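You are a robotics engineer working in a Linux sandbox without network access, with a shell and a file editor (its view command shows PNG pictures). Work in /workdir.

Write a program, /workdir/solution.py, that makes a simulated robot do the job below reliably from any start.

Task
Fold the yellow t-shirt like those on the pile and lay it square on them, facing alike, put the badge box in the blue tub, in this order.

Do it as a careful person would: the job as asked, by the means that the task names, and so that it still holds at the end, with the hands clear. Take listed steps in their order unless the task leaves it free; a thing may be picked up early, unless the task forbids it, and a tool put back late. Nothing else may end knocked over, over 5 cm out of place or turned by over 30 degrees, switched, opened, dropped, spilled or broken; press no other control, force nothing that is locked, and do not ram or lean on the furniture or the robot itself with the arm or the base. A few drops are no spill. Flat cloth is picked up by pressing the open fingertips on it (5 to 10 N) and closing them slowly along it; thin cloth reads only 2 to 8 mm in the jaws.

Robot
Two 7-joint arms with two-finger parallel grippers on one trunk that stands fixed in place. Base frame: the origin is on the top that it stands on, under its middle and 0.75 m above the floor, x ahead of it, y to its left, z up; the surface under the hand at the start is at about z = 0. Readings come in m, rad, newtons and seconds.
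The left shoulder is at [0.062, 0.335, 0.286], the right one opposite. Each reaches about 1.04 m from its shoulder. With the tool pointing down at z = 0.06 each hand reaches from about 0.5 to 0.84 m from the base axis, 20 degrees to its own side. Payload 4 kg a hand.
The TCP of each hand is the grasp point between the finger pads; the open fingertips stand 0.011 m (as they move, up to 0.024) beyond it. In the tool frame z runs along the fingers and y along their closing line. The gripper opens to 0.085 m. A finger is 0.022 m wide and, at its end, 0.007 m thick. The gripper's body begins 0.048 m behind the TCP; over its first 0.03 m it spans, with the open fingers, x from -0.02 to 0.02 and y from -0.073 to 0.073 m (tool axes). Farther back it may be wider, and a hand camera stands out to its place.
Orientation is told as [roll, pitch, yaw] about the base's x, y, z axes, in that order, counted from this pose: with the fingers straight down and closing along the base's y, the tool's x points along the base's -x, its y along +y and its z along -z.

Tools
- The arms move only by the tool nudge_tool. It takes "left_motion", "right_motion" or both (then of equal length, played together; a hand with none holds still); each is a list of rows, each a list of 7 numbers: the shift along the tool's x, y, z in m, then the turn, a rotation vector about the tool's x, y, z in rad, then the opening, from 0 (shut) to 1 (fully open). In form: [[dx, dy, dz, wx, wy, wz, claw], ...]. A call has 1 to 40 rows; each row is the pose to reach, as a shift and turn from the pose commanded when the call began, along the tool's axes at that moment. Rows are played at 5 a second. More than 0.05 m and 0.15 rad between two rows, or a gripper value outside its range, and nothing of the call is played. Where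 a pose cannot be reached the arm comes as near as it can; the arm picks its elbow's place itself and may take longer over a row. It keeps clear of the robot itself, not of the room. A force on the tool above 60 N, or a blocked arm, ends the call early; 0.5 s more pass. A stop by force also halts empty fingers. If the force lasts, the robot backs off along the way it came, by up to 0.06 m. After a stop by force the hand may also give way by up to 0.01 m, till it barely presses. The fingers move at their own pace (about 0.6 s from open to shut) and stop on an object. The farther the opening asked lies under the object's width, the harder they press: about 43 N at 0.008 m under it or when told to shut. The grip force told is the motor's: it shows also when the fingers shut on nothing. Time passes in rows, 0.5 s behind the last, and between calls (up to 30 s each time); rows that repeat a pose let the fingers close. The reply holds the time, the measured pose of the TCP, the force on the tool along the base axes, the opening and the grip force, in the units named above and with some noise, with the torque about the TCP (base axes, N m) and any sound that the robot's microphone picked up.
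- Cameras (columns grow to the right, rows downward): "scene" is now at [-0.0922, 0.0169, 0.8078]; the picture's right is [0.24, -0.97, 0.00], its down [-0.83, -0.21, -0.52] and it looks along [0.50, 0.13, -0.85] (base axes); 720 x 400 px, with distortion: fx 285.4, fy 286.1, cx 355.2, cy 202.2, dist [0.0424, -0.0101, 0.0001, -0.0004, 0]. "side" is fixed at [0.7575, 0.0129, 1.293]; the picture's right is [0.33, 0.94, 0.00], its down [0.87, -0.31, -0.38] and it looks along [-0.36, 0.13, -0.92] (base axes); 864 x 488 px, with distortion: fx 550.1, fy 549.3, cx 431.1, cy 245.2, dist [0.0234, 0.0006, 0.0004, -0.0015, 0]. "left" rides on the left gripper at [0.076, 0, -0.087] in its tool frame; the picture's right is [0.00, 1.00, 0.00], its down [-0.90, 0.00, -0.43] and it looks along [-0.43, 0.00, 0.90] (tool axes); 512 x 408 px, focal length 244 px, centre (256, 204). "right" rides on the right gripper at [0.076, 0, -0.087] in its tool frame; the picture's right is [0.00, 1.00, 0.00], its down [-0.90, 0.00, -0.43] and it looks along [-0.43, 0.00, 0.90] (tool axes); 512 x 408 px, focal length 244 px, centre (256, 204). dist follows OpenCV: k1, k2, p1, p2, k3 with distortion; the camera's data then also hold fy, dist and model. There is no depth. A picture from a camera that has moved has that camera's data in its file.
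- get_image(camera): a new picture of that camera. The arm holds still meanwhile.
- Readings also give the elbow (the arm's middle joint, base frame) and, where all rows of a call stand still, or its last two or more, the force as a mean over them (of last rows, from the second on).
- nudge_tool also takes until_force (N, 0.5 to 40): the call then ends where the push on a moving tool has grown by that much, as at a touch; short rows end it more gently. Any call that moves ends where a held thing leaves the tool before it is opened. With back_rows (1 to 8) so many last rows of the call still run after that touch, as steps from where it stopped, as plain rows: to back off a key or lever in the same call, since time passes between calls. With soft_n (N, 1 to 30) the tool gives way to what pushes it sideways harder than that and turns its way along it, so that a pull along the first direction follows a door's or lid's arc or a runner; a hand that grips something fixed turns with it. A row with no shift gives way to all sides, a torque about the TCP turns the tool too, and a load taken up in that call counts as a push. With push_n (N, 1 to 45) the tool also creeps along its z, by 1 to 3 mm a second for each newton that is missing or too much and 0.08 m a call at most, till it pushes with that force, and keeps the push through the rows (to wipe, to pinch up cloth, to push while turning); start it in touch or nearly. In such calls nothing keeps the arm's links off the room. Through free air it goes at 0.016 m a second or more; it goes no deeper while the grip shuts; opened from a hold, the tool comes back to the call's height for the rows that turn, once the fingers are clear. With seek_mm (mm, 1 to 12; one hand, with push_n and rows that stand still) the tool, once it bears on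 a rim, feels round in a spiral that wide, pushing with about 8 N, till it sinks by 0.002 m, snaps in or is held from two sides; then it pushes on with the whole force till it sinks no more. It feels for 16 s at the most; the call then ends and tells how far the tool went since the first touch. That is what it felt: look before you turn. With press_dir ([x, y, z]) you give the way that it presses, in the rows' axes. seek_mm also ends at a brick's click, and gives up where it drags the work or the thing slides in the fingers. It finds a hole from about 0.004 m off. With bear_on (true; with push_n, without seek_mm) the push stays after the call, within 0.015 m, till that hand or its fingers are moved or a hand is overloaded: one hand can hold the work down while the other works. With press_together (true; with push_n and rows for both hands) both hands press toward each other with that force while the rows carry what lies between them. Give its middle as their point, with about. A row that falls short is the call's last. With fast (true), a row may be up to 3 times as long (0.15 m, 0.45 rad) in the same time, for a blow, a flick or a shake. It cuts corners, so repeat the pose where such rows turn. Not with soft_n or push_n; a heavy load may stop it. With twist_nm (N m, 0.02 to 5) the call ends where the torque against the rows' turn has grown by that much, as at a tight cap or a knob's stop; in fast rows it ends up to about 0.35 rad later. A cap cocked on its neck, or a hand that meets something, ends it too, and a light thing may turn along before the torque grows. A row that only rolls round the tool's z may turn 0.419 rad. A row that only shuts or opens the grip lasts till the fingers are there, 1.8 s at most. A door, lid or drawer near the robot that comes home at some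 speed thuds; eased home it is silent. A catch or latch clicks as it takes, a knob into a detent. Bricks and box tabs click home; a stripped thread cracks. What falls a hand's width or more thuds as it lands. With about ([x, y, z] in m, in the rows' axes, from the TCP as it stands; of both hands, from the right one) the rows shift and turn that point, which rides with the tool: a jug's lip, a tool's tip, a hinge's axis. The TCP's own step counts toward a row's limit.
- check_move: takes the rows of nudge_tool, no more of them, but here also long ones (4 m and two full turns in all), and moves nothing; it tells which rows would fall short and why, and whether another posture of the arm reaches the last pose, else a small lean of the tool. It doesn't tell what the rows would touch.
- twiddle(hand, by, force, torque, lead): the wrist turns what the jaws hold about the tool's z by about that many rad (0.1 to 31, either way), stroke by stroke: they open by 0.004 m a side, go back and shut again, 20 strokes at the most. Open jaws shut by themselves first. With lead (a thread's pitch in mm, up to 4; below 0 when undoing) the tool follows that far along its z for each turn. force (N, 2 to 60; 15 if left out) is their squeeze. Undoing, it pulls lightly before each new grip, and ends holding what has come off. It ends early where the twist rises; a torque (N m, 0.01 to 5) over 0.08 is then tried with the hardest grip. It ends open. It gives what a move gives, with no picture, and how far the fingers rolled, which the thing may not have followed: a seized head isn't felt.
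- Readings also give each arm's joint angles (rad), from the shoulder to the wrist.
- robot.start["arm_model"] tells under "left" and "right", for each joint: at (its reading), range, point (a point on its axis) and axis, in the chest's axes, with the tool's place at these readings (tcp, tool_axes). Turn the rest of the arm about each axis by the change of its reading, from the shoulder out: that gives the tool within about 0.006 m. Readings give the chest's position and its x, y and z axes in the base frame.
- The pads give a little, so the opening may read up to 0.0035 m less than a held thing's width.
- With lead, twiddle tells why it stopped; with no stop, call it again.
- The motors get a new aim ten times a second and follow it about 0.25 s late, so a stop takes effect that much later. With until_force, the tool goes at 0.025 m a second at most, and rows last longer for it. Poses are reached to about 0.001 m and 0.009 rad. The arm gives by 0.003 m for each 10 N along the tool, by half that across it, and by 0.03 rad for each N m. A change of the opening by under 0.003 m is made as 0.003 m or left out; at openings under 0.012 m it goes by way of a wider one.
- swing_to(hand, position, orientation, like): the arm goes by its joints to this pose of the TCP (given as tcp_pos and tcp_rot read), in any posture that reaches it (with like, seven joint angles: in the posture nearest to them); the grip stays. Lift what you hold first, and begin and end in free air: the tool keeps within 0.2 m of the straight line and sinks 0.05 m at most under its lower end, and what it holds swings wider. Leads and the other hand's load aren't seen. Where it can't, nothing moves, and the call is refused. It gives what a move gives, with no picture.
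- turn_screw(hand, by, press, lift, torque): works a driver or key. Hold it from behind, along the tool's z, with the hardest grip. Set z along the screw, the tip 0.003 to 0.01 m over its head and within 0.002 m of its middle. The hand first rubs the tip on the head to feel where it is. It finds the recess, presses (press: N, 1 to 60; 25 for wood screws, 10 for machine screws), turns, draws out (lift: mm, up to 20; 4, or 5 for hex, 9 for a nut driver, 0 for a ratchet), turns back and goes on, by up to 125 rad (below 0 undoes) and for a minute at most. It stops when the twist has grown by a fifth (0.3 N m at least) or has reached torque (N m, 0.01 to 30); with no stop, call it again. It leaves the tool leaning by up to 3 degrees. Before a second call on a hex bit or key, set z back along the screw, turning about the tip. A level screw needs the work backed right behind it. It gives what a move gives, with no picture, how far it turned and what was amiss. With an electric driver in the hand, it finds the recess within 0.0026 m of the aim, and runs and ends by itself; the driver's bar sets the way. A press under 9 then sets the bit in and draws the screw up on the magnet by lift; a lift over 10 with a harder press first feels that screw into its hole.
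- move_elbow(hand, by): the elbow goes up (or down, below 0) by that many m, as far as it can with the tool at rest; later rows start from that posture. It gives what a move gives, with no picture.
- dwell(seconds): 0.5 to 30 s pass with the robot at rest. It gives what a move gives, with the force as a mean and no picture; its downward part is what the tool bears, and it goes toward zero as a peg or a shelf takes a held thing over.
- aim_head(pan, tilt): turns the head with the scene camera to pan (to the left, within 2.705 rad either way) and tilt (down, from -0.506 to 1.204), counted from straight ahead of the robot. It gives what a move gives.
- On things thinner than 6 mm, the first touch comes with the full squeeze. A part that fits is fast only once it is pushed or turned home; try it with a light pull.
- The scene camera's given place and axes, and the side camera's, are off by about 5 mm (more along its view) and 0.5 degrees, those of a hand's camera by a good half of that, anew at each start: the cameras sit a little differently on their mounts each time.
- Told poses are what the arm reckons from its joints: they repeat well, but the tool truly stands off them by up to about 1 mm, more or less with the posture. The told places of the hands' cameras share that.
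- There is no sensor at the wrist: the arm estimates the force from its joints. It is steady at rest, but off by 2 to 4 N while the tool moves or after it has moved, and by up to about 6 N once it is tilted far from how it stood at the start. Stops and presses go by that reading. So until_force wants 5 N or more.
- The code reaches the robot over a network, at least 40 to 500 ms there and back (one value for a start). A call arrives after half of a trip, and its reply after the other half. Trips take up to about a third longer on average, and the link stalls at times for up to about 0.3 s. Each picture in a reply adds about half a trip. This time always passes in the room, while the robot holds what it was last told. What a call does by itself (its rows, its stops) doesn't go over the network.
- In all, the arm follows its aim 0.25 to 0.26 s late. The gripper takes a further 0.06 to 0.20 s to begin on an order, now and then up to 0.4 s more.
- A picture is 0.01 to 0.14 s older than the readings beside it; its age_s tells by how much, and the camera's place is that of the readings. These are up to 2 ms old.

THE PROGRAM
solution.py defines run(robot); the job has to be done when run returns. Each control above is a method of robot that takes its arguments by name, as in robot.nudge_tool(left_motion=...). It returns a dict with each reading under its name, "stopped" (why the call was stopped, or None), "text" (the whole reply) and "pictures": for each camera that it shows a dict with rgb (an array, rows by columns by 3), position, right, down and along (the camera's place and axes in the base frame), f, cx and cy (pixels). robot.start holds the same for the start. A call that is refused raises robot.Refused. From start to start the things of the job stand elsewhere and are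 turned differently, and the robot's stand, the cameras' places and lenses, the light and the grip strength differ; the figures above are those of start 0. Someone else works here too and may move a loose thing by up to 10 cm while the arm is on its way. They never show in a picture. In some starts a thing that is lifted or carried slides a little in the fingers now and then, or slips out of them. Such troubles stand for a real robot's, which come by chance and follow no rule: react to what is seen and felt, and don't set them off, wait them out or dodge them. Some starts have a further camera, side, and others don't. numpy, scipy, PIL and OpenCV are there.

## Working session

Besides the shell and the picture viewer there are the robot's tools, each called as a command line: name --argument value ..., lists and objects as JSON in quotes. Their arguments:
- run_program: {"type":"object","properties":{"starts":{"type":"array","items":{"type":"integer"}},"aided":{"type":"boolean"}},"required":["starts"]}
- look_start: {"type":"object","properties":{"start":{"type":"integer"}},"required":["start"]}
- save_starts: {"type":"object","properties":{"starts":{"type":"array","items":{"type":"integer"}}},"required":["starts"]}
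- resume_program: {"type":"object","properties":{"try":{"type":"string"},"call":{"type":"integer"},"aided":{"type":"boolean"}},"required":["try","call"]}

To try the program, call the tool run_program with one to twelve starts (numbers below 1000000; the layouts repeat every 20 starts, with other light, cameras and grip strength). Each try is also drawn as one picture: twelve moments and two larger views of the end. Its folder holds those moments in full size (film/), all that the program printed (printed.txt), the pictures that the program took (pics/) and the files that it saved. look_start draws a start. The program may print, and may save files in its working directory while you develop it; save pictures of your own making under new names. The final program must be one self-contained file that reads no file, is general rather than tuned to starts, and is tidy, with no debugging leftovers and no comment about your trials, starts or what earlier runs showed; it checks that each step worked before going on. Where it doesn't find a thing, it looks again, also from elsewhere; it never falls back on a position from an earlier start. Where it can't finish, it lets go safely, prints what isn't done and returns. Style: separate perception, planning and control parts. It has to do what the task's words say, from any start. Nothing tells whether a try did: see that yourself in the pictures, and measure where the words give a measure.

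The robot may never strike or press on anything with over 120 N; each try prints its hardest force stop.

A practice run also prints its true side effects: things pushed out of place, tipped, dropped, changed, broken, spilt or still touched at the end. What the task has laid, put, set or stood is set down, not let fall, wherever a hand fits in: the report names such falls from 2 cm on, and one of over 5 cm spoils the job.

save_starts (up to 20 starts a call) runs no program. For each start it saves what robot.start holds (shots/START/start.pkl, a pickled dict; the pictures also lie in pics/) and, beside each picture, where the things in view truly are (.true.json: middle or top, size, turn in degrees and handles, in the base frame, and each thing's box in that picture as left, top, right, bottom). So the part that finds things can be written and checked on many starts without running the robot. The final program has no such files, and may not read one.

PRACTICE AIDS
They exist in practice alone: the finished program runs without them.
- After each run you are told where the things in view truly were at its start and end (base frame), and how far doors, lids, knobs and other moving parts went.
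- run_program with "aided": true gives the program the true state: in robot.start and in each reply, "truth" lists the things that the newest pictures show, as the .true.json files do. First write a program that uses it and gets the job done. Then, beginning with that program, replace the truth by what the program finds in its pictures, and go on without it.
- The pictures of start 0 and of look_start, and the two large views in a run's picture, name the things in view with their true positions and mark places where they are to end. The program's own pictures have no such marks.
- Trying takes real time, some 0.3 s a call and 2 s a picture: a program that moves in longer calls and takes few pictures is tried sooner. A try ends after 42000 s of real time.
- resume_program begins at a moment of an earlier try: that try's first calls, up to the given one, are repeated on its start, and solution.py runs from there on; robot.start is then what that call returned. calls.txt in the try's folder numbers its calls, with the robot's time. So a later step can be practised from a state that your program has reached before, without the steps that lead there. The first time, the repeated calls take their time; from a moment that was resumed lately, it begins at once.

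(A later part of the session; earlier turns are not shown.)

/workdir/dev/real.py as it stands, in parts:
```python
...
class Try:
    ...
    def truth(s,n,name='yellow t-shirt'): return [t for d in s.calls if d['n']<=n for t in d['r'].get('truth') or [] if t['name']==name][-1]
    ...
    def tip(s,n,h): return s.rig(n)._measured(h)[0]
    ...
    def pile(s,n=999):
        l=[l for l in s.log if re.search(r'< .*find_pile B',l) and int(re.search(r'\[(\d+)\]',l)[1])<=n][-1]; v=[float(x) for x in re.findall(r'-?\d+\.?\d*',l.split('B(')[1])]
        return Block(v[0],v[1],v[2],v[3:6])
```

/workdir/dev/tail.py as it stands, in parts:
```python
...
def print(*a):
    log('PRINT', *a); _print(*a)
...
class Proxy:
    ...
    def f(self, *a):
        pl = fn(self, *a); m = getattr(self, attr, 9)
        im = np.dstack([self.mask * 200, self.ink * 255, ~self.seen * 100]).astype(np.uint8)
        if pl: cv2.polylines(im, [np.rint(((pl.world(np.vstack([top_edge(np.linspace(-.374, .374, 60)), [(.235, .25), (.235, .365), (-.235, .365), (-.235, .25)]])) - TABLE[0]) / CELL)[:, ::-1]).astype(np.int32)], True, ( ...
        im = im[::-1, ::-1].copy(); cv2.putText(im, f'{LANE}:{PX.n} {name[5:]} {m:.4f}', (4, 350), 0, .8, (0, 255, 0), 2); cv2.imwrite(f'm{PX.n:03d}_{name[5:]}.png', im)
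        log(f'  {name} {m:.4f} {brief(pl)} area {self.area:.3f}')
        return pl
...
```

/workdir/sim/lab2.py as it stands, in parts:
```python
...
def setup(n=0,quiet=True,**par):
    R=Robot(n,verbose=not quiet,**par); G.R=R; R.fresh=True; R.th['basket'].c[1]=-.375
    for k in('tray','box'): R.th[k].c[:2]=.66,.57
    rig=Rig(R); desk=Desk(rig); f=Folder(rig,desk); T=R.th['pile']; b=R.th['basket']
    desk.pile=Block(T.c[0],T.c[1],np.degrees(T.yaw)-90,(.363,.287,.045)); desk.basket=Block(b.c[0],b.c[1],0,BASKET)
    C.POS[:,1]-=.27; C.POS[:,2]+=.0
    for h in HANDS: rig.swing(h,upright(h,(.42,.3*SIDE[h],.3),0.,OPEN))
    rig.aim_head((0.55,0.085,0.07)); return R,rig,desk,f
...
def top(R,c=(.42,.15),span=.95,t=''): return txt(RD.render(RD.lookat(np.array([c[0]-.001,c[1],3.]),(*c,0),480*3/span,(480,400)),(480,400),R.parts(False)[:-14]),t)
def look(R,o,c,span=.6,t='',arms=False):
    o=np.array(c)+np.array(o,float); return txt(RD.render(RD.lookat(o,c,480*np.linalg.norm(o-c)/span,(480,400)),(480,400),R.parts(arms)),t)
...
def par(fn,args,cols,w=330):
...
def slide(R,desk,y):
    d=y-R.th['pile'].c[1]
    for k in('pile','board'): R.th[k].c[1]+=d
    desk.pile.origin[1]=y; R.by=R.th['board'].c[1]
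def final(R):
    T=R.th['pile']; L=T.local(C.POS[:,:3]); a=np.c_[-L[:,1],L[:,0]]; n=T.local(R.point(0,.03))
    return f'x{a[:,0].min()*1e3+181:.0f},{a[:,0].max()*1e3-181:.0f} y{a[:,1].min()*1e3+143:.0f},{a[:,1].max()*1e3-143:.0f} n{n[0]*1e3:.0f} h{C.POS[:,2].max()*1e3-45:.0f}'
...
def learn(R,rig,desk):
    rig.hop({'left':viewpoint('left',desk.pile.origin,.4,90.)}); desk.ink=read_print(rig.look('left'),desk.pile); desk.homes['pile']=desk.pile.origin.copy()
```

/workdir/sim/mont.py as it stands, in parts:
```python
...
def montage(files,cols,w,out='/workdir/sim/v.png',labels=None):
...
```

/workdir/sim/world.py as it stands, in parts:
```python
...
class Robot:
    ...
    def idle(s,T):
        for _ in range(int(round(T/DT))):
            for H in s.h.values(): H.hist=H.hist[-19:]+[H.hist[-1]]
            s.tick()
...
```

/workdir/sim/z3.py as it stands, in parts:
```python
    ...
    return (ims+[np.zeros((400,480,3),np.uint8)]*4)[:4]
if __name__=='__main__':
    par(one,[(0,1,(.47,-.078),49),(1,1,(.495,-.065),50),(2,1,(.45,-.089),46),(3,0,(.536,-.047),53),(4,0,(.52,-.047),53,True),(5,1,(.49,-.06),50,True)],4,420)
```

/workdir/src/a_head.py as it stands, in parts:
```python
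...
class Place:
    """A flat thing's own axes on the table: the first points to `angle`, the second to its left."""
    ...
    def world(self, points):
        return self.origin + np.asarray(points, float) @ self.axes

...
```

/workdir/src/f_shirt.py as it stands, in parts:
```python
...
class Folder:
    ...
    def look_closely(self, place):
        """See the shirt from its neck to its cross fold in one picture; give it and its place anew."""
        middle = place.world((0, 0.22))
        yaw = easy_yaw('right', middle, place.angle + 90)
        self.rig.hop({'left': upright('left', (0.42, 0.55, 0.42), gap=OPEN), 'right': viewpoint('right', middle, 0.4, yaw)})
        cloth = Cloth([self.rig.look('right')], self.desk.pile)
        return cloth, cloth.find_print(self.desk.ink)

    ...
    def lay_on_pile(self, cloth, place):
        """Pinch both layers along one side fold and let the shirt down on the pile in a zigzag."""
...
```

```bash
cd /workdir; ls runs/008_start4; python - <<'EOF'
import sys; sys.path.insert(0,'sim'); import mont,cv2,glob
d='runs/008_start4/'
fs=[d+'pics/118_right.png',d+'pics/130_left.png',d+'pics/131_right.png',d+'pics/134_side.png',d+'pics/135_scene.png',d+'film/11_218s.png']
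mont.montage([cv2.imread(f) for f in fs],3,640,labels=[f[-14:] for f in fs])
EOF
```

```text
calls.jsonl
calls.txt
film
film.png
ink.npy
log.txt
m031_neck.png
m031_print.png
m065_neck.png
m065_print.png
m079_print.png
m081_neck.png
m081_print.png
m097_print.png
m099_print.png
pics
printed.txt
solution.py
```

View /workdir/sim/v.png

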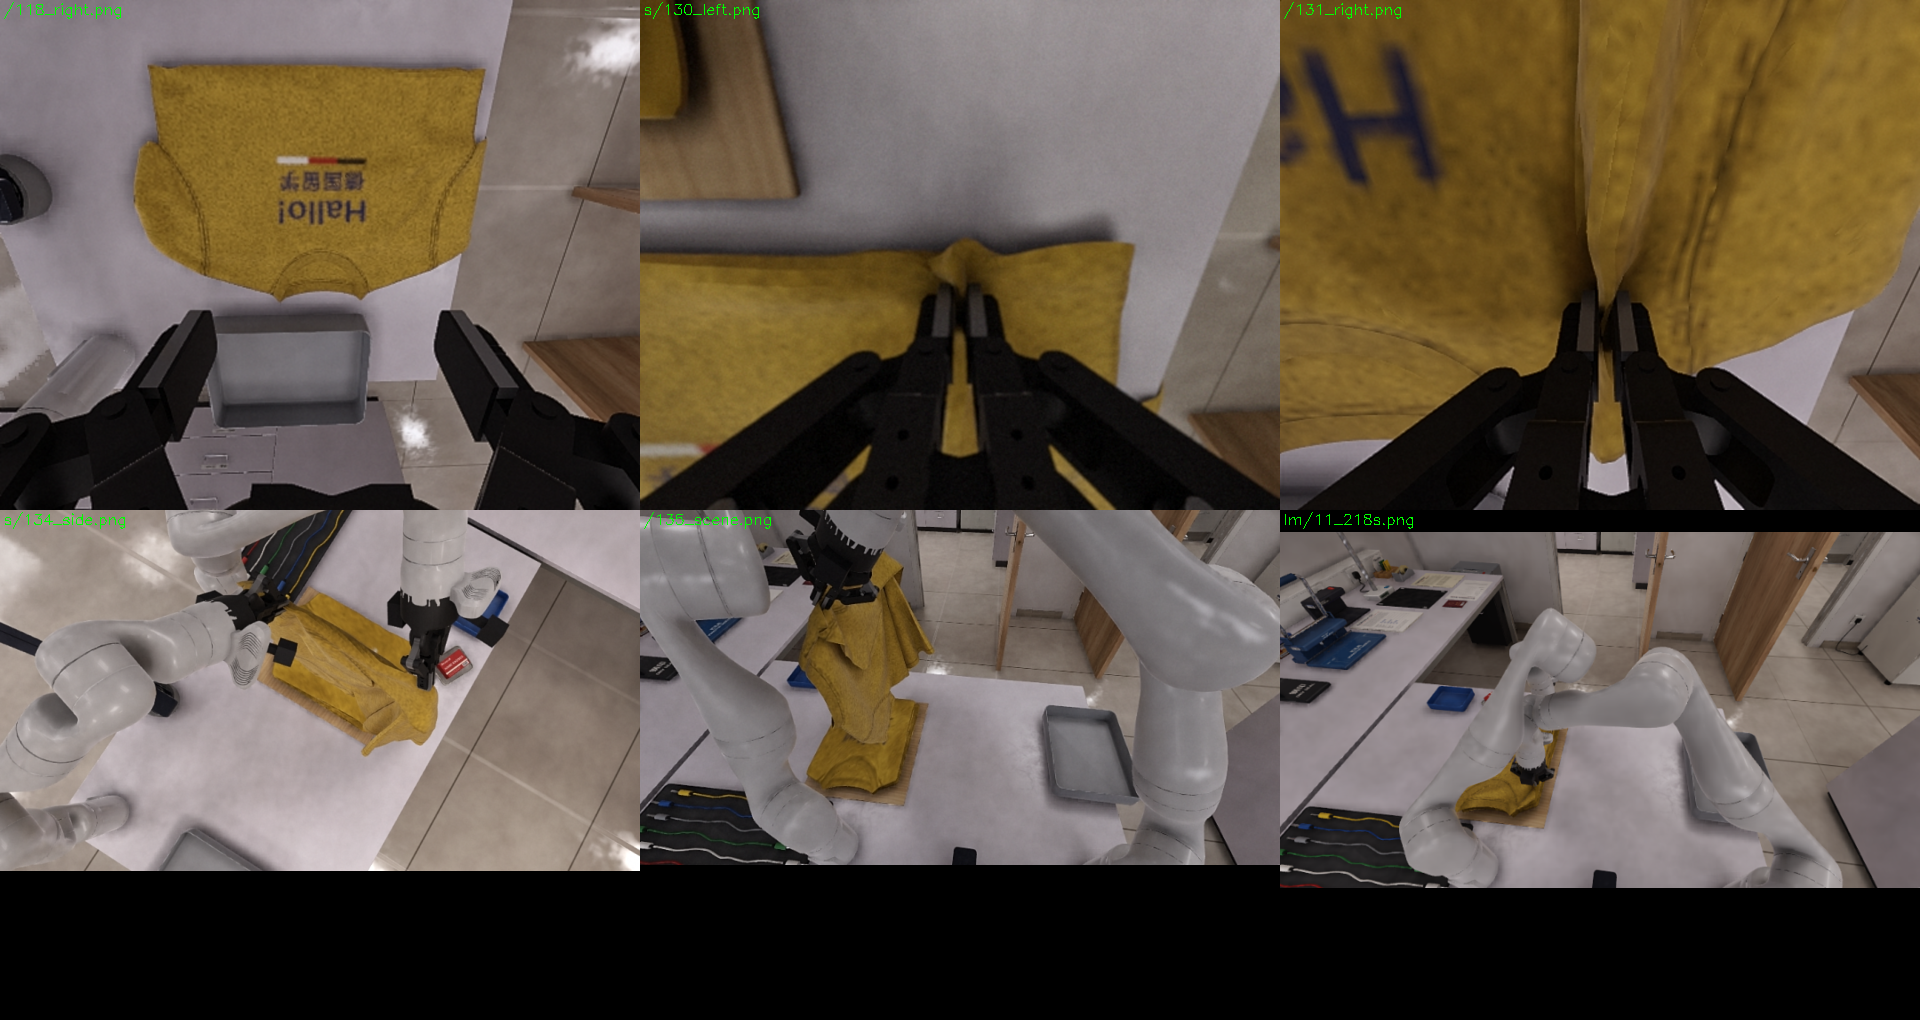

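```bash
cd /workdir/sim; cat > z5.py <<'EOF'
from lab2 import *
def halved(R,o=(.48,-.19),ang=0,fold=.365,skew=0):
    r=.008; u,v=-C.UV[:,0],C.UV[:,1]; s=v-(fold-r)-skew*u; a=np.clip(s/r,0,np.pi)
    V=np.where(s>0,fold-r+skew*u+r*np.sin(a)-np.maximum(s-np.pi*r,0),v); z=r*(1+np.cos(a))
    C.POS[:,:2]=Place(*o,ang).world(np.c_[u,V]); C.POS[:,2]=.002+z; C.DV[:]=0; R.quiet=0; R.idle(1.5)
def one(n,par,zz=None,fold=.365,ang=0,skew=0,views=3):
    R,rig,desk,f=setup(n,**{**dict(lb=.017,comp=.03),**par}); learn(R,rig,desk); halved(R,fold=fold,ang=ang,skew=skew); slide(R,desk,.35)
    if zz: G.zigzag=zz
    ims=[]; c=(*desk.pile.origin,.06)
    car=rig.carry
    def carry(h,*s,**k):
        car(h,*s,**k)
        if s[-1][2]>.3 and views>3: ims.append(look(R,(-.7,-.3,.1),(c[0],c[1],.33),.9))
    rig.carry=carry
    try:
        cloth,pl=f.look_closely(Place(.48,-.19,0)); f.lay_on_pile(cloth,pl); R.idle(.6); t=final(R)
    except Exception as e: t=repr(e)[:20]+final(R)
    print(n,par,t,R.warnings[:3])
    return ims+[top(R,c[:2],.55,f'{n} {t}'),look(R,(-.6,-.25,.3),c,.5,str(par)),look(R,(.6,.25,.3),c,.5)][:views]
if __name__=='__main__':
    par(one,[(0,{},None,.365,0,0,4),(1,dict(mu=1.,mut=1.),None,.365,0,0,4),(2,dict(lb=.021),None,.365,0,0,4),(3,dict(lb=.013,mu=.4),None,.365,0,0,4)],4,480)
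EOF
time python z5.py 2>&1 | cut -c1-260
```

```text
1 {'mu': 1.0, 'mut': 1.0} x12,-5 y-27,19 n77 h46 []
3 {'lb': 0.013, 'mu': 0.4} x53,-9 y-8,2 n7 h50 []
0 {} x-1,-10 y-14,-9 n5 h68 []
2 {'lb': 0.021} x-9,0 y-20,32 n44 h38 []
real	0m23.177s
user	0m36.991s
sys	0m0.264s
```

View /workdir/sim/v.png

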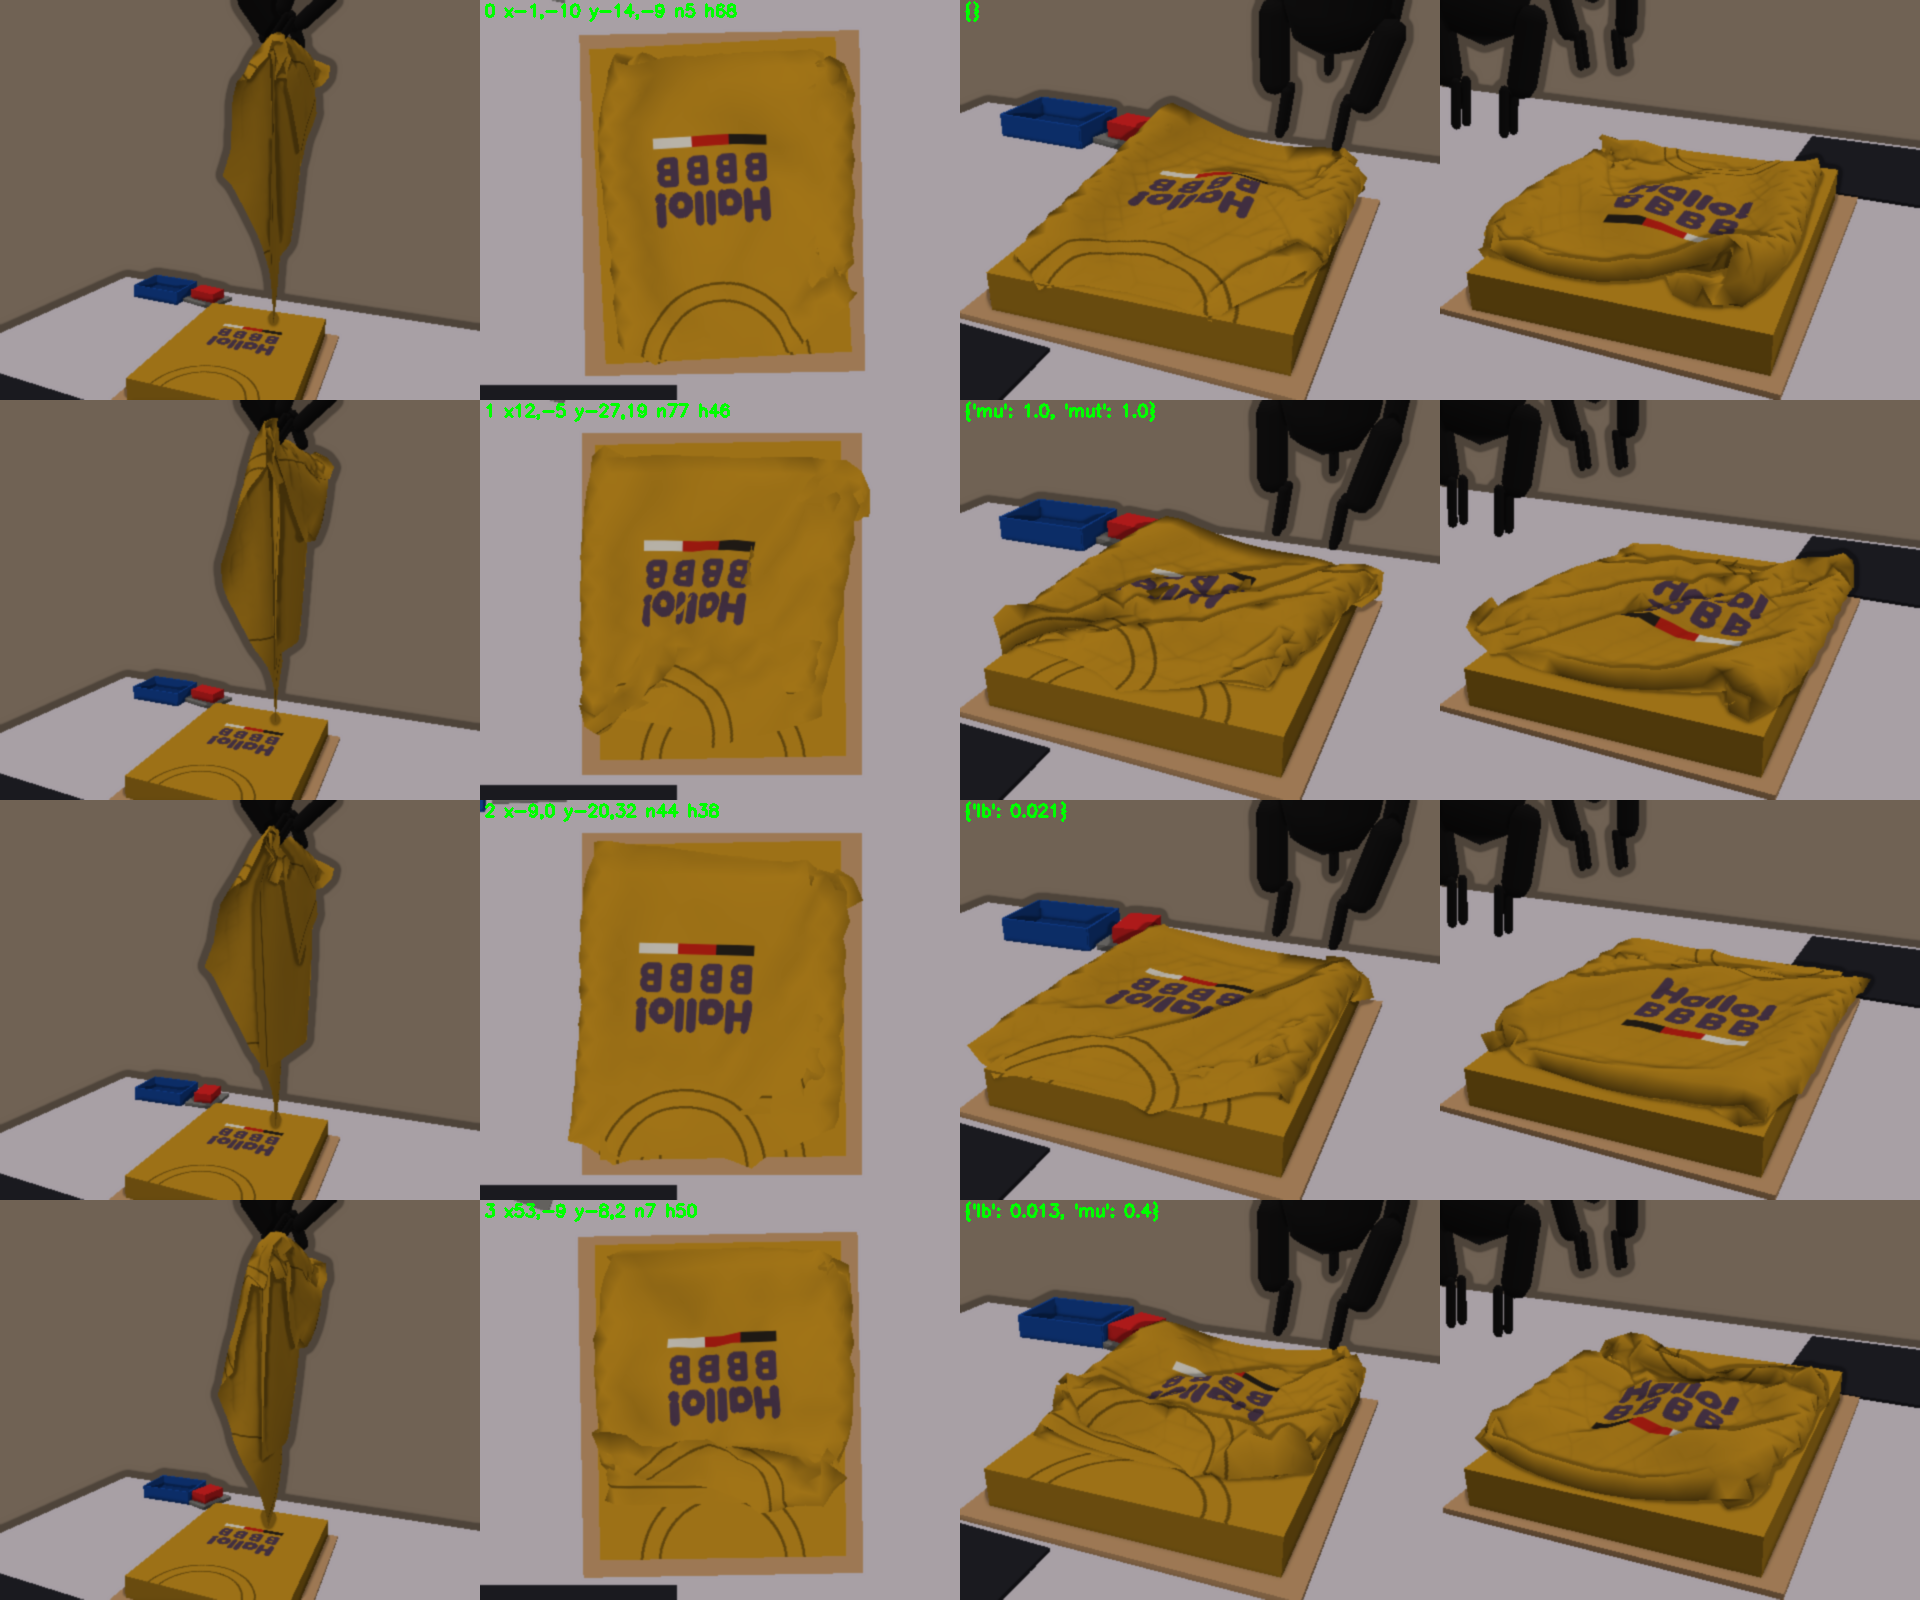

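```bash
cd /workdir/sim; for f in lab.py x0.py x1.py x2.py x2b.py x3.py x4.py x5.py x6.py y1.py y2.py y3.py; do echo "=== $f"; cut -c1-260 $f | head -32; done
```

```text
=== lab.py
import os,sys,time,shutil,glob
os.environ['OMP_NUM_THREADS']=os.environ['OPENBLAS_NUM_THREADS']='1'
from world import *
cv2.setNumThreads(1)
import mont
np.set_printoptions(precision=3,suppress=True,linewidth=200)
for _f in('a_head','c_control'): exec(compile(open(f'/workdir/sim/old_{_f}.py').read(),_f,'exec'))
def fresh(n=0,**par):
    r=Robot(n,**par); r.th['basket'].c[1]=-.38; g=Rig(r)
    for h in HANDS: g.swing(h,pose(h,(.42,.3*SIDE[h],.3)))
    return r,g
def flat(r,xc,y0,up):
    C.POS[:,0]=xc+(-1 if up else 1)*C.UV[:,0]; C.POS[:,1]=y0+C.UV[:,1]; C.POS[:,2]=.001; C.DV[:]=0; r.quiet=0
def pinch(g,spots,gap=.05,z=0):
    """spots: hand -> (xy of the middle between the fingers, closing heading)"""
    az={}
    for h,(c,line) in spots.items():
        a=heading(np.r_[c,0]-SHOULDER[h]); az[h]=a+wrap(line+90-a,180)
    P=lambda dz,w:{h:pose(h,(*c,z+dz-tip_shortfall(w)),w,az[h],steepest_dip(h,(*c,.03),az[h])) for h,(c,_) in spots.items()}
    g.move(P(.07,gap),{**P(-.001,gap),'speed':.15},{**P(-.001,gap),'rows':2},P(-.001,gap*.6),P(-.001,gap*.3),P(-.001,0)); return az
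def show(ims,cols,w=420): mont.montage(ims,cols,w,labels=['']*len(ims))
def both(r,t=''):
    im=np.vstack([r.view(),r.view(True)[30:330]]); cv2.putText(im,t,(4,16),0,.6,(0,255,0),2); return im
def top(r,c=(.4,.15),span=.9,t=''):
    cam=RD.lookat(np.array([c[0]-.001,c[1],3.]),(*c,0),480*3/span,(480,400)); im=RD.render(cam,(480,400),r.parts(False)[:-14])[...,::-1].copy(); cv2.putText(im,t,(4,16),0,.6,(0,255,0),2); return im
def front(r,c=(.5,.15,.4),t=''):
    cam=RD.lookat(np.array([c[0]-2.,c[1],c[2]+.3]),c,480*2/1.0,(480,400)); im=RD.render(cam,(480,400),r.parts(False))[...,::-1].copy(); cv2.putText(im,t,(4,16),0,.6,(0,255,0),2); return im
def outline(res=.002):
    P=C.POS[:,:2]; o=P.min(0)-.02; m=np.zeros((np.ptp(P,axis=0)[::-1]/res+21).astype(int),np.uint8)
    for t in C.TRI: cv2.fillConvexPoly(m,np.rint((P[t]-o)/res).astype(np.int32),1)
    return m,o,res
def edges(ax):
=== x0.py
from lab import *
r,g=fresh(0,lb=.012); xc,y0=.33,-.22; flat(r,xc,y0,True); P0=C.POS.copy()
for i in range(6): r.quiet=0; r.idle(.02 if i<3 else .3); print(abs(C.POS-P0).max(0),C.CNT[:5],C.UV[abs(C.POS-P0).max(1).argmax()])
=== x1.py
from lab import *
ims=[]
for lb,su in((.012,.367),(.012,.28),(.02,.367),(.02,.28)):
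    r,g=fresh(0,lb=lb); xc,y0=.35,-.22; flat(r,xc,y0,True)
    sv=.174-(.367-su)*.717
    hem=np.array([xc+.228-.018,y0+.675-.022]); slv=np.array([xc+su-.025,y0+sv+(.005 if su>.3 else .0)])
    pinch(g,{'left':(hem,45),'right':(slv,0)})
    print(r.held_uv('left').mean(0),r.held_uv('right').mean(0))
    du=su-.228; yl,yr=hem[1],slv[1]
    W=lambda x,z,k=1:{'left':pose('left',(x,yl,z)),'right':pose('right',(x+du*(1-k),yr,z+du*k))}
    g.move(W(.55,.15,.3),{**W(.55,.65),'ease':True}); g.wait(1); ims.append(front(r,t=f'{lb} {su}'))
    g.move({**W(.73,.60),'ease':True}); g.wait(.5)
    g.move(W(.2,.09),speed=.2); ims.append(top(r))
    g.move({'left':pose('left',(.27,yl,.02)),'right':pose('right',(.27+du,yr,.03))},speed=.15)
    g.move({h:g.shifted(h,gap=.05) for h in HANDS},{h:g.shifted(h,(0,0,.1),.05) for h in HANDS}); ims.append(top(r))
show(ims,3,480)
=== x2.py
from lab import *
ims=[]
for lb in map(float,sys.argv[1:]):
    r,g=fresh(0,lb=lb); xc,y0=.375,-.24; flat(r,xc,y0,True)
    hem=np.array([xc+.143,y0+.675-.016]); sho=np.array([xc+.143,y0+.03+.02])
    pinch(g,{'left':(hem,0),'right':(sho,0)})
    print(r.held_uv('left').mean(0),r.held_uv('right').mean(0))
    yl,yr=hem[1]+.002,sho[1]-.002; x0=.24
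    W=lambda x,z,az=None:{h:pose(h,(x,y,z),azimuth=az and -az*SIDE[h]) for h,y in(('left',yl),('right',yr))}
    g.move(W(.46,.15,90),{**W(x0+.224,.52),'ease':True}); g.wait(1); ims.append(front(r,t=f'{lb}'))
    w=.286-.025
    g.move(W(x0-.01,w,60),speed=.2); ims.append(top(r))
    g.move(W(x0+.14,w-.12,80),W(x0+w,.02,90),W(x0+w+.005,.008,90),speed=.2)
    g.move({h:g.shifted(h,gap=.04) for h in HANDS},{h:g.shifted(h,(0,0,.1),.04) for h in HANDS}); ims.append(top(r))
    E=edges(0); print(lb,E,E[1]-E[0]); r.save(f'/tmp/strip{lb}.pkl')
    xm=E[:,0].mean(); ys=r.point(.12,.025)[1]
    az=pinch(g,{'left':((xm-.12,ys+.02),90),'right':((xm+.12,ys+.02),90)})
    def T(c,z,th,az=None): 
        d=direction(th)*.122; return {'left':pose('left',(*(c-d),z)),'right':pose('right',(*(c+d),z))}
    c=np.array([xm,ys+.02]); r.th['board'].c[1]-=.1; r.th['pile'].c[1]-=.1; yp=r.th['pile'].c[1]
    g.move(T(c+[0,.08],.15,0),T(c+[0,.3],.4,-45),T(c+[0,.55],.66,-90),T(np.array([.3,.5]),.74,-90),T(np.array([.26,yp]),.72,-90),speed=.25); g.wait(1); ims.append(both(r)[:400])
    g.move(T(np.array([.57,yp]),.045+.35,-90),speed=.2); ims.append(both(r)[:400])
    g.move(T(np.array([.39,yp]),.045+.2,-90),T(np.array([.22,yp]),.075,-90),T(np.array([.21,yp]),.06,-90),speed=.2)
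    g.move({h:g.shifted(h,gap=.04) for h in HANDS},{h:g.shifted(h,(0,0,.1),.04) for h in HANDS}); ims.append(top(r,(.38,yp),.6)); print(edges(0),edges(1))
show(ims,6,330)
=== x2b.py
from lab import *
ims=[]
for lb in map(float,sys.argv[1:]):
    r,g=fresh(0,lb=lb); xc,y0=.375,-.24; flat(r,xc,y0,True)
    hem=np.array([xc+.143,y0+.675-.016]); sho=np.array([xc+.143,y0+.03+.02])
    pinch(g,{'left':(hem,0),'right':(sho,0)})
    print(r.held_uv('left').mean(0),r.held_uv('right').mean(0))
    yl,yr=hem[1]+.002,sho[1]-.002; x0=.24
    W=lambda x,z,az=None:{h:pose(h,(x,y,z),azimuth=az and -az*SIDE[h]) for h,y in(('left',yl),('right',yr))}
    g.move(W(.46,.15,90),{**W(x0+.224,.52),'ease':True}); g.wait(1); ims.append(front(r,t=f'{lb}'))
    w=.286-.025
    g.move(W(x0-.01,w,60),speed=.2); ims.append(top(r))
    g.move(W(x0+.14,w-.12,80),W(x0+w,.02,90),W(x0+w+.005,.008,90),speed=.2)
    g.move({h:g.shifted(h,gap=.04) for h in HANDS},{h:g.shifted(h,(0,0,.1),.04) for h in HANDS}); ims.append(top(r))
    E=edges(0); print(lb,E,E[1]-E[0]); r.save(f'/tmp/strip{lb}.pkl')
    xm=E[:,0].mean(); ys=r.point(.12,.025)[1]
    az=pinch(g,{'left':((xm-.12,ys+.02),90),'right':((xm+.12,ys+.02),90)})
    def T(c,z,th,az=None): 
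        d=direction(th)*.122; return {'left':pose('left',(*(c-d),z)),'right':pose('right',(*(c+d),z))}
    c=np.array([xm,ys+.02]); r.th['board'].c[1]-=.1; r.th['pile'].c[1]-=.1; yp=r.th['pile'].c[1]
    g.move(T(c+[0,.08],.15,0),T(c+[0,.3],.4,-45),T(c+[0,.55],.66,-90),T(np.array([.3,.5]),.74,-90),T(np.array([.26,yp]),.72,-90),speed=.25); g.wait(1); ims.append(both(r)[:400])
    g.move(T(np.array([.57,yp]),.045+.35,-90),speed=.2); ims.append(both(r)[:400])
    g.move(T(np.array([.39,yp]),.045+.2,-90),T(np.array([.22,yp]),.075,-90),T(np.array([.21,yp]),.06,-90),speed=.2)
    g.move({h:g.shifted(h,gap=.04) for h in HANDS},{h:g.shifted(h,(0,0,.1),.04) for h in HANDS}); ims.append(top(r,(.38,yp),.6)); print(edges(0),edges(1))
mont.montage(ims,6,330,out="v2.png")
=== x3.py
from lab import *
def go(lb):
    ims=[]; r,g=resume(f'/tmp/strip{lb}.pkl'); E=edges(0); xn,xf=E[:,2]; ys=r.point(0,.362)[1]
    g.move({'left':pose('left',(xf,ys+.2,.12),.05),'right':pose('right',(xn,ys-.1,.12),.05)})
    az=pinch(g,{'right':((xn+.016,ys),90),'left':((xf-.016,ys),90)}); half=(xf-xn)/2-.016
    def T(c,z,th): 
        d=direction(th)*half; return {'left':pose('left',(*(c+d),z)),'right':pose('right',(*(c-d),z))}
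    c=np.array([(xn+xf)/2,ys]); r.th['board'].c[1]-=.22; r.th['pile'].c[1]-=.22; r.th['tray'].c[0]=r.th['box'].c[0]=.7
    # collar on the right: after a quarter turn to the left the collar half would face +x, so turn the pile instead for this trial
    g.move({**T(c,.42,0),'ease':True},speed=.25); g.wait(1); ims+=[look(r,(0,-2,.2),(*c,.22),t=f'{lb}'),look(r,(2,0,.2),(*c,.22))]
    g.move({**T(c-[0,.33],.385,0),'ease':True},speed=.15); g.wait(.5)
    g.move(T(c-[0,.1],.14,0),speed=.2); ims.append(look(r,(2,0,.3),(c[0],c[1]-.15,.15)))
    g.move(T(c+[0,.03],.02,0),T(c+[0,.04],.012,0),speed=.15)
    g.move({h:g.shifted(h,gap=.04) for h in HANDS},{h:g.shifted(h,(0,0,.1),.04) for h in HANDS}); ims.append(top(r,(c[0],c[1]-.15),.6)); print(lb,np.ptp(edges(0),axis=0),np.ptp(edges(1),axis=0),C.POS[:,2].max())
    return ims
par(go,[(.008,),(.012,),(.016,),(.022,)],4,440)
=== x4.py
from lab import *
def vtop(u): return np.interp(u,[.074,.201,.367],[0,.055,.174])
def go(lb,su,up):
    ims=[]; r,g=fresh(0,lb=lb); r.th['basket'].c[:2]=.4,-.8; r.idle(.1)
    # flat, collar away from the robot
    s=1 if up else -1; C.POS[:,0]=.70-C.UV[:,1]; C.POS[:,1]=.05-s*C.UV[:,0]; C.POS[:,2]=.001; C.POS[:,0]=np.maximum(C.POS[:,0],.24-C.POS[:,0]); C.POS[C.UV[:,1]>.58,2]=.005; C.DV[:]=0; r.quiet=0
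    v=vtop(su)+.012
    pinch(g,{h:((.70-v,.05+SIDE[h]*su),0) for h in HANDS},gap=.04)
    W=lambda x,z,az=None:{h:pose(h,(x,.05+SIDE[h]*(su+.002),z),azimuth=az and -az*SIDE[h]) for h in HANDS}
    d=1 if up else -1; xf=.24 if up else .6; w=.375-v-.035
    g.move(W(.55,.2),{**W(.45,.66),'ease':True}); g.move({**W(xf+d*.3,.675-v-.01),'ease':True},speed=.2); g.wait(1); ims.append(look(r,(-2,0,.4),(.5,.05,.4),.95,t=f'{lb} {su} {up}'))
    g.move(W(xf-d*.01,w),speed=.2)
    g.move(W(xf+d*.17,w-.15),W(xf+d*(w+.01),.02),W(xf+d*(w+.02),.008),speed=.2)
    g.move({h:g.shifted(h,gap=.04) for h in HANDS},{h:g.shifted(h,(0,0,.1),.04) for h in HANDS}); ims.append(top(r,(.42,.05),.8))
    print(lb,su,up,'hem',[round(float(d*(r.point(u,.675)-r.point(u,.1))[0]),3) for u in(-.143,0,.143)]); r.save(f'/tmp/half{lb}_{su}_{up}.pkl')
    return ims
par(go,[(lb,su,up) for lb in(.01,.018) for su in(.15,.2,.24) for up in(1,0)],6,330)
=== x5.py
from lab import *
def vtop(u): return np.interp(u,[.074,.201,.367],[0,.055,.174])
def release(g): g.move({h:g.shifted(h,gap=.04) for h in HANDS},{h:g.shifted(h,(0,0,.1),.04) for h in HANDS})
def G(lb,lift):
    ims=[]; r,g=fresh(0,lb=lb); xc,y0=.42,-.22; flat(r,xc,y0,True)
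    X={'right':xc-.215,'left':xc+.215}; yf=y0+.375
    g.move({h:pose(h,(X[h],yf,.15),.05) for h in HANDS})
    az=pinch(g,{h:((X[h],yf),90) for h in HANDS},gap=.04)
    W=lambda y,z:{h:pose(h,(X[h],y,z)) for h in HANDS}
    g.move(W(yf-.03,.15),{**W(yf-.1,lift),'ease':True},speed=.2); g.wait(1); ims.append(look(r,(0.3,-2,.4),(xc,yf-.1,.2),.8,t=f'G {lb} {lift}'))
    g.move(W(yf-.1+.03,.27),W(yf-.1+.30,.02),W(yf-.1+.31,.008),speed=.2); release(g); ims.append(top(r,(xc,.15),.85))
    print('G',lb,lift,[round(float((r.point(u,.675)-r.point(u,.075))[1]),3) for u in(-.143,0,.143)]); r.save(f'/tmp/G{lb}_{lift}.pkl')
    return ims
def H7(lb,su,lift):
    ims=[]; r,g=fresh(0,lb=lb); xc,y0=.42,-.22; flat(r,xc,y0,False); v=vtop(su)+.015
    X={'right':xc-su,'left':xc+su}; ys=y0+v; ye=y0+.75-v
    g.move({h:pose(h,(X[h],ys,.15),.05) for h in HANDS})
    az=pinch(g,{h:((X[h],ys),0) for h in HANDS},gap=.04)
    W=lambda y,z:{h:pose(h,(X[h],y,z)) for h in HANDS}
    g.move(W(ys+.04,lift*.5),W(ys+.15,lift),W(ys+.35,lift),speed=.2); ims.append(look(r,(1,-2,1),(xc,ys+.25,.1),.8,t=f'H7 {lb} {su} {lift}'))
    g.move(W(ye-.15,lift),W(ye-.02,.03),W(ye-.01,.008),speed=.2); release(g); ims.append(top(r,(xc,.3),.85))
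    r.save(f'/tmp/H{lb}_{su}_{lift}.pkl'); return ims
def go(k,*a): return {'G':G,'H':H7}[k](*a)
par(go,[('G',lb,l) for lb in(.009,.014,.02) for l in(.31,)]+[('H',lb,su,l) for lb in(.009,.014,.02) for su,l in((.11,.08),(.143,.08),(.143,.16))],6,330)
=== x6.py
from lab import *
def go(lb,vs,line,gap,st):
    ims=[]; r,g=resume(f'/tmp/G{lb}_0.31.pkl'); ghost(r); n=r.point(0,.03); 
    x=r.point(0,.2)[0]+.143; yn=n[1]-.03; yb=C.POS[:,1].max()
    ya,yb=yn+vs,yb-.022
    gpinch(g,{'right':((x,ya),90-line),'left':((x,yb),90-line)},gap=gap); half=(yb-ya)/2+st
    print(lb,r.held_uv('right').tolist()[::3],r.held_uv('left').tolist()[::3])
    def T(c,z,th): 
        d=direction(th)*half; return {'left':pose('left',(*(c+d),z),0,th-line,90),'right':pose('right',(*(c-d),z),0,th-line,90)}
    c=np.array([x,(ya+yb)/2]); top_=.045
    g.move(T(c-[.05,0],.2,90),{**T(c-[.12,0],.6,90),'ease':True},speed=.25)
    r.th['board'].c[1]-=.36; r.th['pile'].c[1]-=.36; r.th['tray'].c[0]=r.th['box'].c[0]=.7; P=r.th['pile'].c
    cx=P[0]-.186+vs+half; y0=P[1]+.143; w=.286-.025
    g.move({**T(np.array([cx,y0-.224]),.6,0),'ease':True,'rows':12},speed=.25); g.wait(1); ims+=[look(r,(0.3,-2,.2),(cx,y0-.2,.33),.8,t=f'{lb} {vs} {line} {gap} {st}'),look(r,(0,2,.2),(cx,y0-.2,.33),.8)]
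    g.move(T(np.array([cx,y0-.224]),.52+top_,0),T(np.array([cx,y0+.01]),w+top_,0),speed=.2); ims.append(look(r,(2,-.5,.5),(cx,y0-.1,.2),.7))
    g.move(T(np.array([cx,y0-.14]),w-.12+top_,0),T(np.array([cx,y0-w]),.02+top_,0),T(np.array([cx,y0-w-.005]),.012+top_,0),speed=.2)
    release(g); g.move({h:g.shifted(h,(0,.3*SIDE[h],.2)) for h in HANDS}); r.th['pile'].mat=9; ims.append(top(r,P[:2],.55)); print(lb,vs,line,'x',edges(0)-P[0],'y',edges(1)-P[1],C.POS[:,2].max())
    return ims
par(go,[(lb,.085,0,.04,.005) for lb in(.009,.014,.02)]+[(.014,.085,90,.04,.005)],4,440)
=== y1.py
from lab2 import *
def go(lb,var):
    R,rig,desk,f=setup(lb=lb); flat(R,.44,-.22,False); c=f.survey(); st,pl=assess(c,desk.pile)
    hold,hem=f.take_far_side(c,pl); y=RIGHT_END+hold.span/2+.1; line=92; x,_,_,turn=hold.stance
    top_=(.8,.63) if var==0 else (.84,.5) if var==1 else (.86,.36)
    rig.carry(hold,(max(x,.45),y,.3,(turn+line)/2),(.62,y,.66,line),(top_[0],y,.63,line),(top_[0],y,top_[1],line))
    rig.try_move(hold.waypoints(hold.stance,.05),speed=.025,until_force=6); hold.span=Hold(rig.now).span-.006
    ims=[look(R,(2,0,.3),(.8,y,top_[1]-.28),.9,f'{lb} {var}')]
    rig.carry(hold,(NEAR_X+.015,y,.025,line),(NEAR_X,y,.01,line),calm=3); ims.append(top(R)); f.release(*HANDS); R.idle(.5)
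    ims.append(top(R,t=flatness())); return ims
par(go,[(lb,v) for lb in(.012,.02) for v in(0,1,2)],6,320)
=== y2.py
from lab2 import *
def go(lb,comp):
    R,rig,desk,f=setup(lb=lb,comp=comp); flat(R,.44,-.22,True); c=f.survey(); st,pl=assess(c,desk.pile)
    ims=[]; oc=rig.carry; n=[0]
    def carry(hold,*a,**k):
        oc(hold,*a,**k)
        if not n[0]: ims.append(look(R,(0,-2,.5),(.43,-.25,.22),.8,f'{lb} {comp}')); 
        else: ims.append(top(R,(.43,0),.75))
        n[0]+=1
    rig.carry=carry; f.fold_in_half(c,pl); rig.carry=oc; c=f.survey(); st,pl=assess(c,desk.pile); ims.append(top(R,(.43,0),.75,st))
    print(lb,comp,st,brief(pl),'hem v',[round(float((R.point(u,.675)-R.point(0,.03))[1]+.03),3) for u in(-.16,0,.16)],'len',round(C.POS[:,1].max()-R.point(.074,0)[1],3))
    R.save(f'/tmp/half{lb}.pkl'); pickle.dump(rig.now,open(f'/tmp/half{lb}.st','wb')); return ims
par(go,[(.01,.03),(.014,.03),(.018,.03),(.024,.03)],6,320)
=== y3.py
from lab2 import *
def go(lb):
    R,rig,desk,f=resume(f'/tmp/half{lb}'); c=f.survey(); st,pl=assess(c,desk.pile); slide(R,desk,.335); P=R.th['pile'].c
    ims=[]; oc=rig.carry; n=[0]
    def carry(hold,*a,**k):
        if not n[0]:
            print(lb,{h:R.held_uv(h)[::4].tolist() for h in HANDS}); oc(hold,*a,**k); ims.extend([look(R,(0,s*2,.3),(.38,.26,.33),.8,f'{lb}') for s in(1,-1)])
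        else:
            oc(hold,*a[:2],**k); ims.append(look(R,(2,0,.3),(.38,.33,.18),.6));oc(hold,*a[2:],**k); R.th['pile'].mat=9; ims.append(top(R,P[:2],.6,final(R)))
        n[0]+=1
    rig.carry=carry; f.lay_on_pile(c,pl); ims.append(top(R,P[:2],.6,final(R))); ims.append(look(R,(-1,-1.5,.7),P,.6)); return ims
par(go,[(.01,),(.014,),(.018,),(.024,)],6,320)
```

```bash
cd /workdir; python - <<'EOF'
import sys; sys.path.insert(0,'dev')
from real import *
T=Try('008',4)
for n in (99,106,110,113,114):
    print(n,T.truth(n)); print('   tips',T.tip(n,'left'),T.tip(n,'right'))
print(T.truth(114,'folded yellow t-shirt')); print(T.pile().origin,T.pile().angle,T.pile().size)
print([l for l in T.log if 'print' in l or 'misfits' in l])
ims=[]
for f,box in (('134_side',(200,0,620,350)),('135_scene',(130,0,430,350))):
    im=cv2.imread(T.dir+f'/pics/{f}.png'); x0,y0,x1,y1=box; ims.append(cv2.resize(im[y0:y1,x0:x1],None,fx=2.6,fy=2.6,interpolation=cv2.INTER_CUBIC))
h=min(i.shape[0] for i in ims); cv2.imwrite('sim/v.png',np.hstack([i[:h] for i in ims]))
EOF
```

```text
99 {'name': 'yellow t-shirt', 'centre': [0.478, 0.004, 0.004], 'corners': [[0.716, 0.169, 0.012], [0.242, 0.168, 0.015], [0.204, -0.112, 0.008], [0.747, -0.116, 0.0]], 'top_z': 0.033, 'own_corners': [[0.719, -0.097, 0.002], [0.231, -0.115, 0.002], [0.23, -0.042, 0.001], [0.758, -0.057, -0.083]], 'lies_open': 0.54, 'neck': [0.481, -0.197, 0.002]}
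   tips [0.421 0.55  0.419] [0.465 0.022 0.398]
106 {'name': 'yellow t-shirt', 'centre': [0.478, 0.004, 0.004], 'corners': [[0.716, 0.169, 0.012], [0.242, 0.168, 0.015], [0.204, -0.112, 0.008], [0.747, -0.116, 0.0]], 'top_z': 0.033, 'own_corners': [[0.719, -0.097, 0.002], [0.231, -0.115, 0.002], [0.23, -0.042, 0.001], [0.758, -0.057, -0.083]], 'lies_open': 0.54, 'neck': [0.481, -0.197, 0.002]}
   tips [0.379 0.373 0.399] [0.464 0.022 0.398]
110 {'name': 'yellow t-shirt', 'centre': [0.491, 0.003, 0.004], 'corners': [[0.699, 0.174, 0.014], [0.257, 0.163, 0.016], [0.228, -0.12, 0.007], [0.75, -0.107, -0.003]], 'top_z': 0.032, 'own_corners': [[0.702, -0.105, 0.002], [0.254, -0.123, 0.001], [0.24, -0.041, 0.001], [0.765, -0.065, -0.069]], 'lies_open': 0.52, 'neck': [0.507, -0.198, 0.002]}
   tips [0.633 0.144 0.005] [ 0.631 -0.112  0.003]
113 {'name': 'yellow t-shirt', 'centre': [0.457, 0.274, 0.372], 'corners': [[0.217, 0.295, 0.53], [0.185, 0.277, 0.38], [0.547, 0.145, 0.292], [0.652, 0.304, 0.129]], 'top_z': 0.598, 'own_corners': [[0.575, 0.21, 0.269], [0.623, 0.306, 0.09], [0.328, 0.284, 0.097], [0.343, 0.271, 0.394]], 'lies_open': 0.11, 'neck': [0.214, 0.287, 0.454]}
   tips [0.552 0.274 0.587] [0.297 0.276 0.584]
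114 {'name': 'yellow t-shirt', 'centre': [0.459, 0.364, 0.053], 'corners': [[0.628, 0.502, 0.05], [0.182, 0.437, 0.053], [0.24, 0.223, 0.061], [0.577, 0.247, 0.045]], 'top_z': 0.103, 'own_corners': [[0.59, 0.381, 0.017], [0.606, 0.339, 0.002], [0.33, 0.278, 0.046], [0.338, 0.424, 0.051]], 'lies_open': 0.31, 'neck': [0.209, 0.363, 0.047]}
   tips [0.551 0.243 0.055] [0.296 0.242 0.05 ]
{'name': 'folded yellow t-shirt', 'centre': [0.369, 0.358, 0.015], 'size': [0.286, 0.372, 0.02], 'yaw': 89.0, 'tilt': 0, 'foot_top_z': [0.002, 0.028]}
[0.376 0.364] 0.0 [0.36  0.285 0.043]
['  find_print 0.5889 None area 0.037', '  find_print 0.7248 None area 0.229', '< [72] t=122.2 shows_print False', '  find_print 0.2858 P([0.13 0.13] -92) area 0.252', '  find_print 0.2916 P([0.131 0.125] -92) area 0.187', '< [81] t=137.7 fold_misfits [0.1 0.1]', '  find_print 0.1178 P([ 0.483 -0.207] 0) area 0.182', '  find_print 0.1230 P([ 0.484 -0.212] -0) area 0.183', '< [99] t=178.3 fold_misfits [0.02 0.02]', '< [106] t=195.5 fold_misfits [0.021 0.021]']
```

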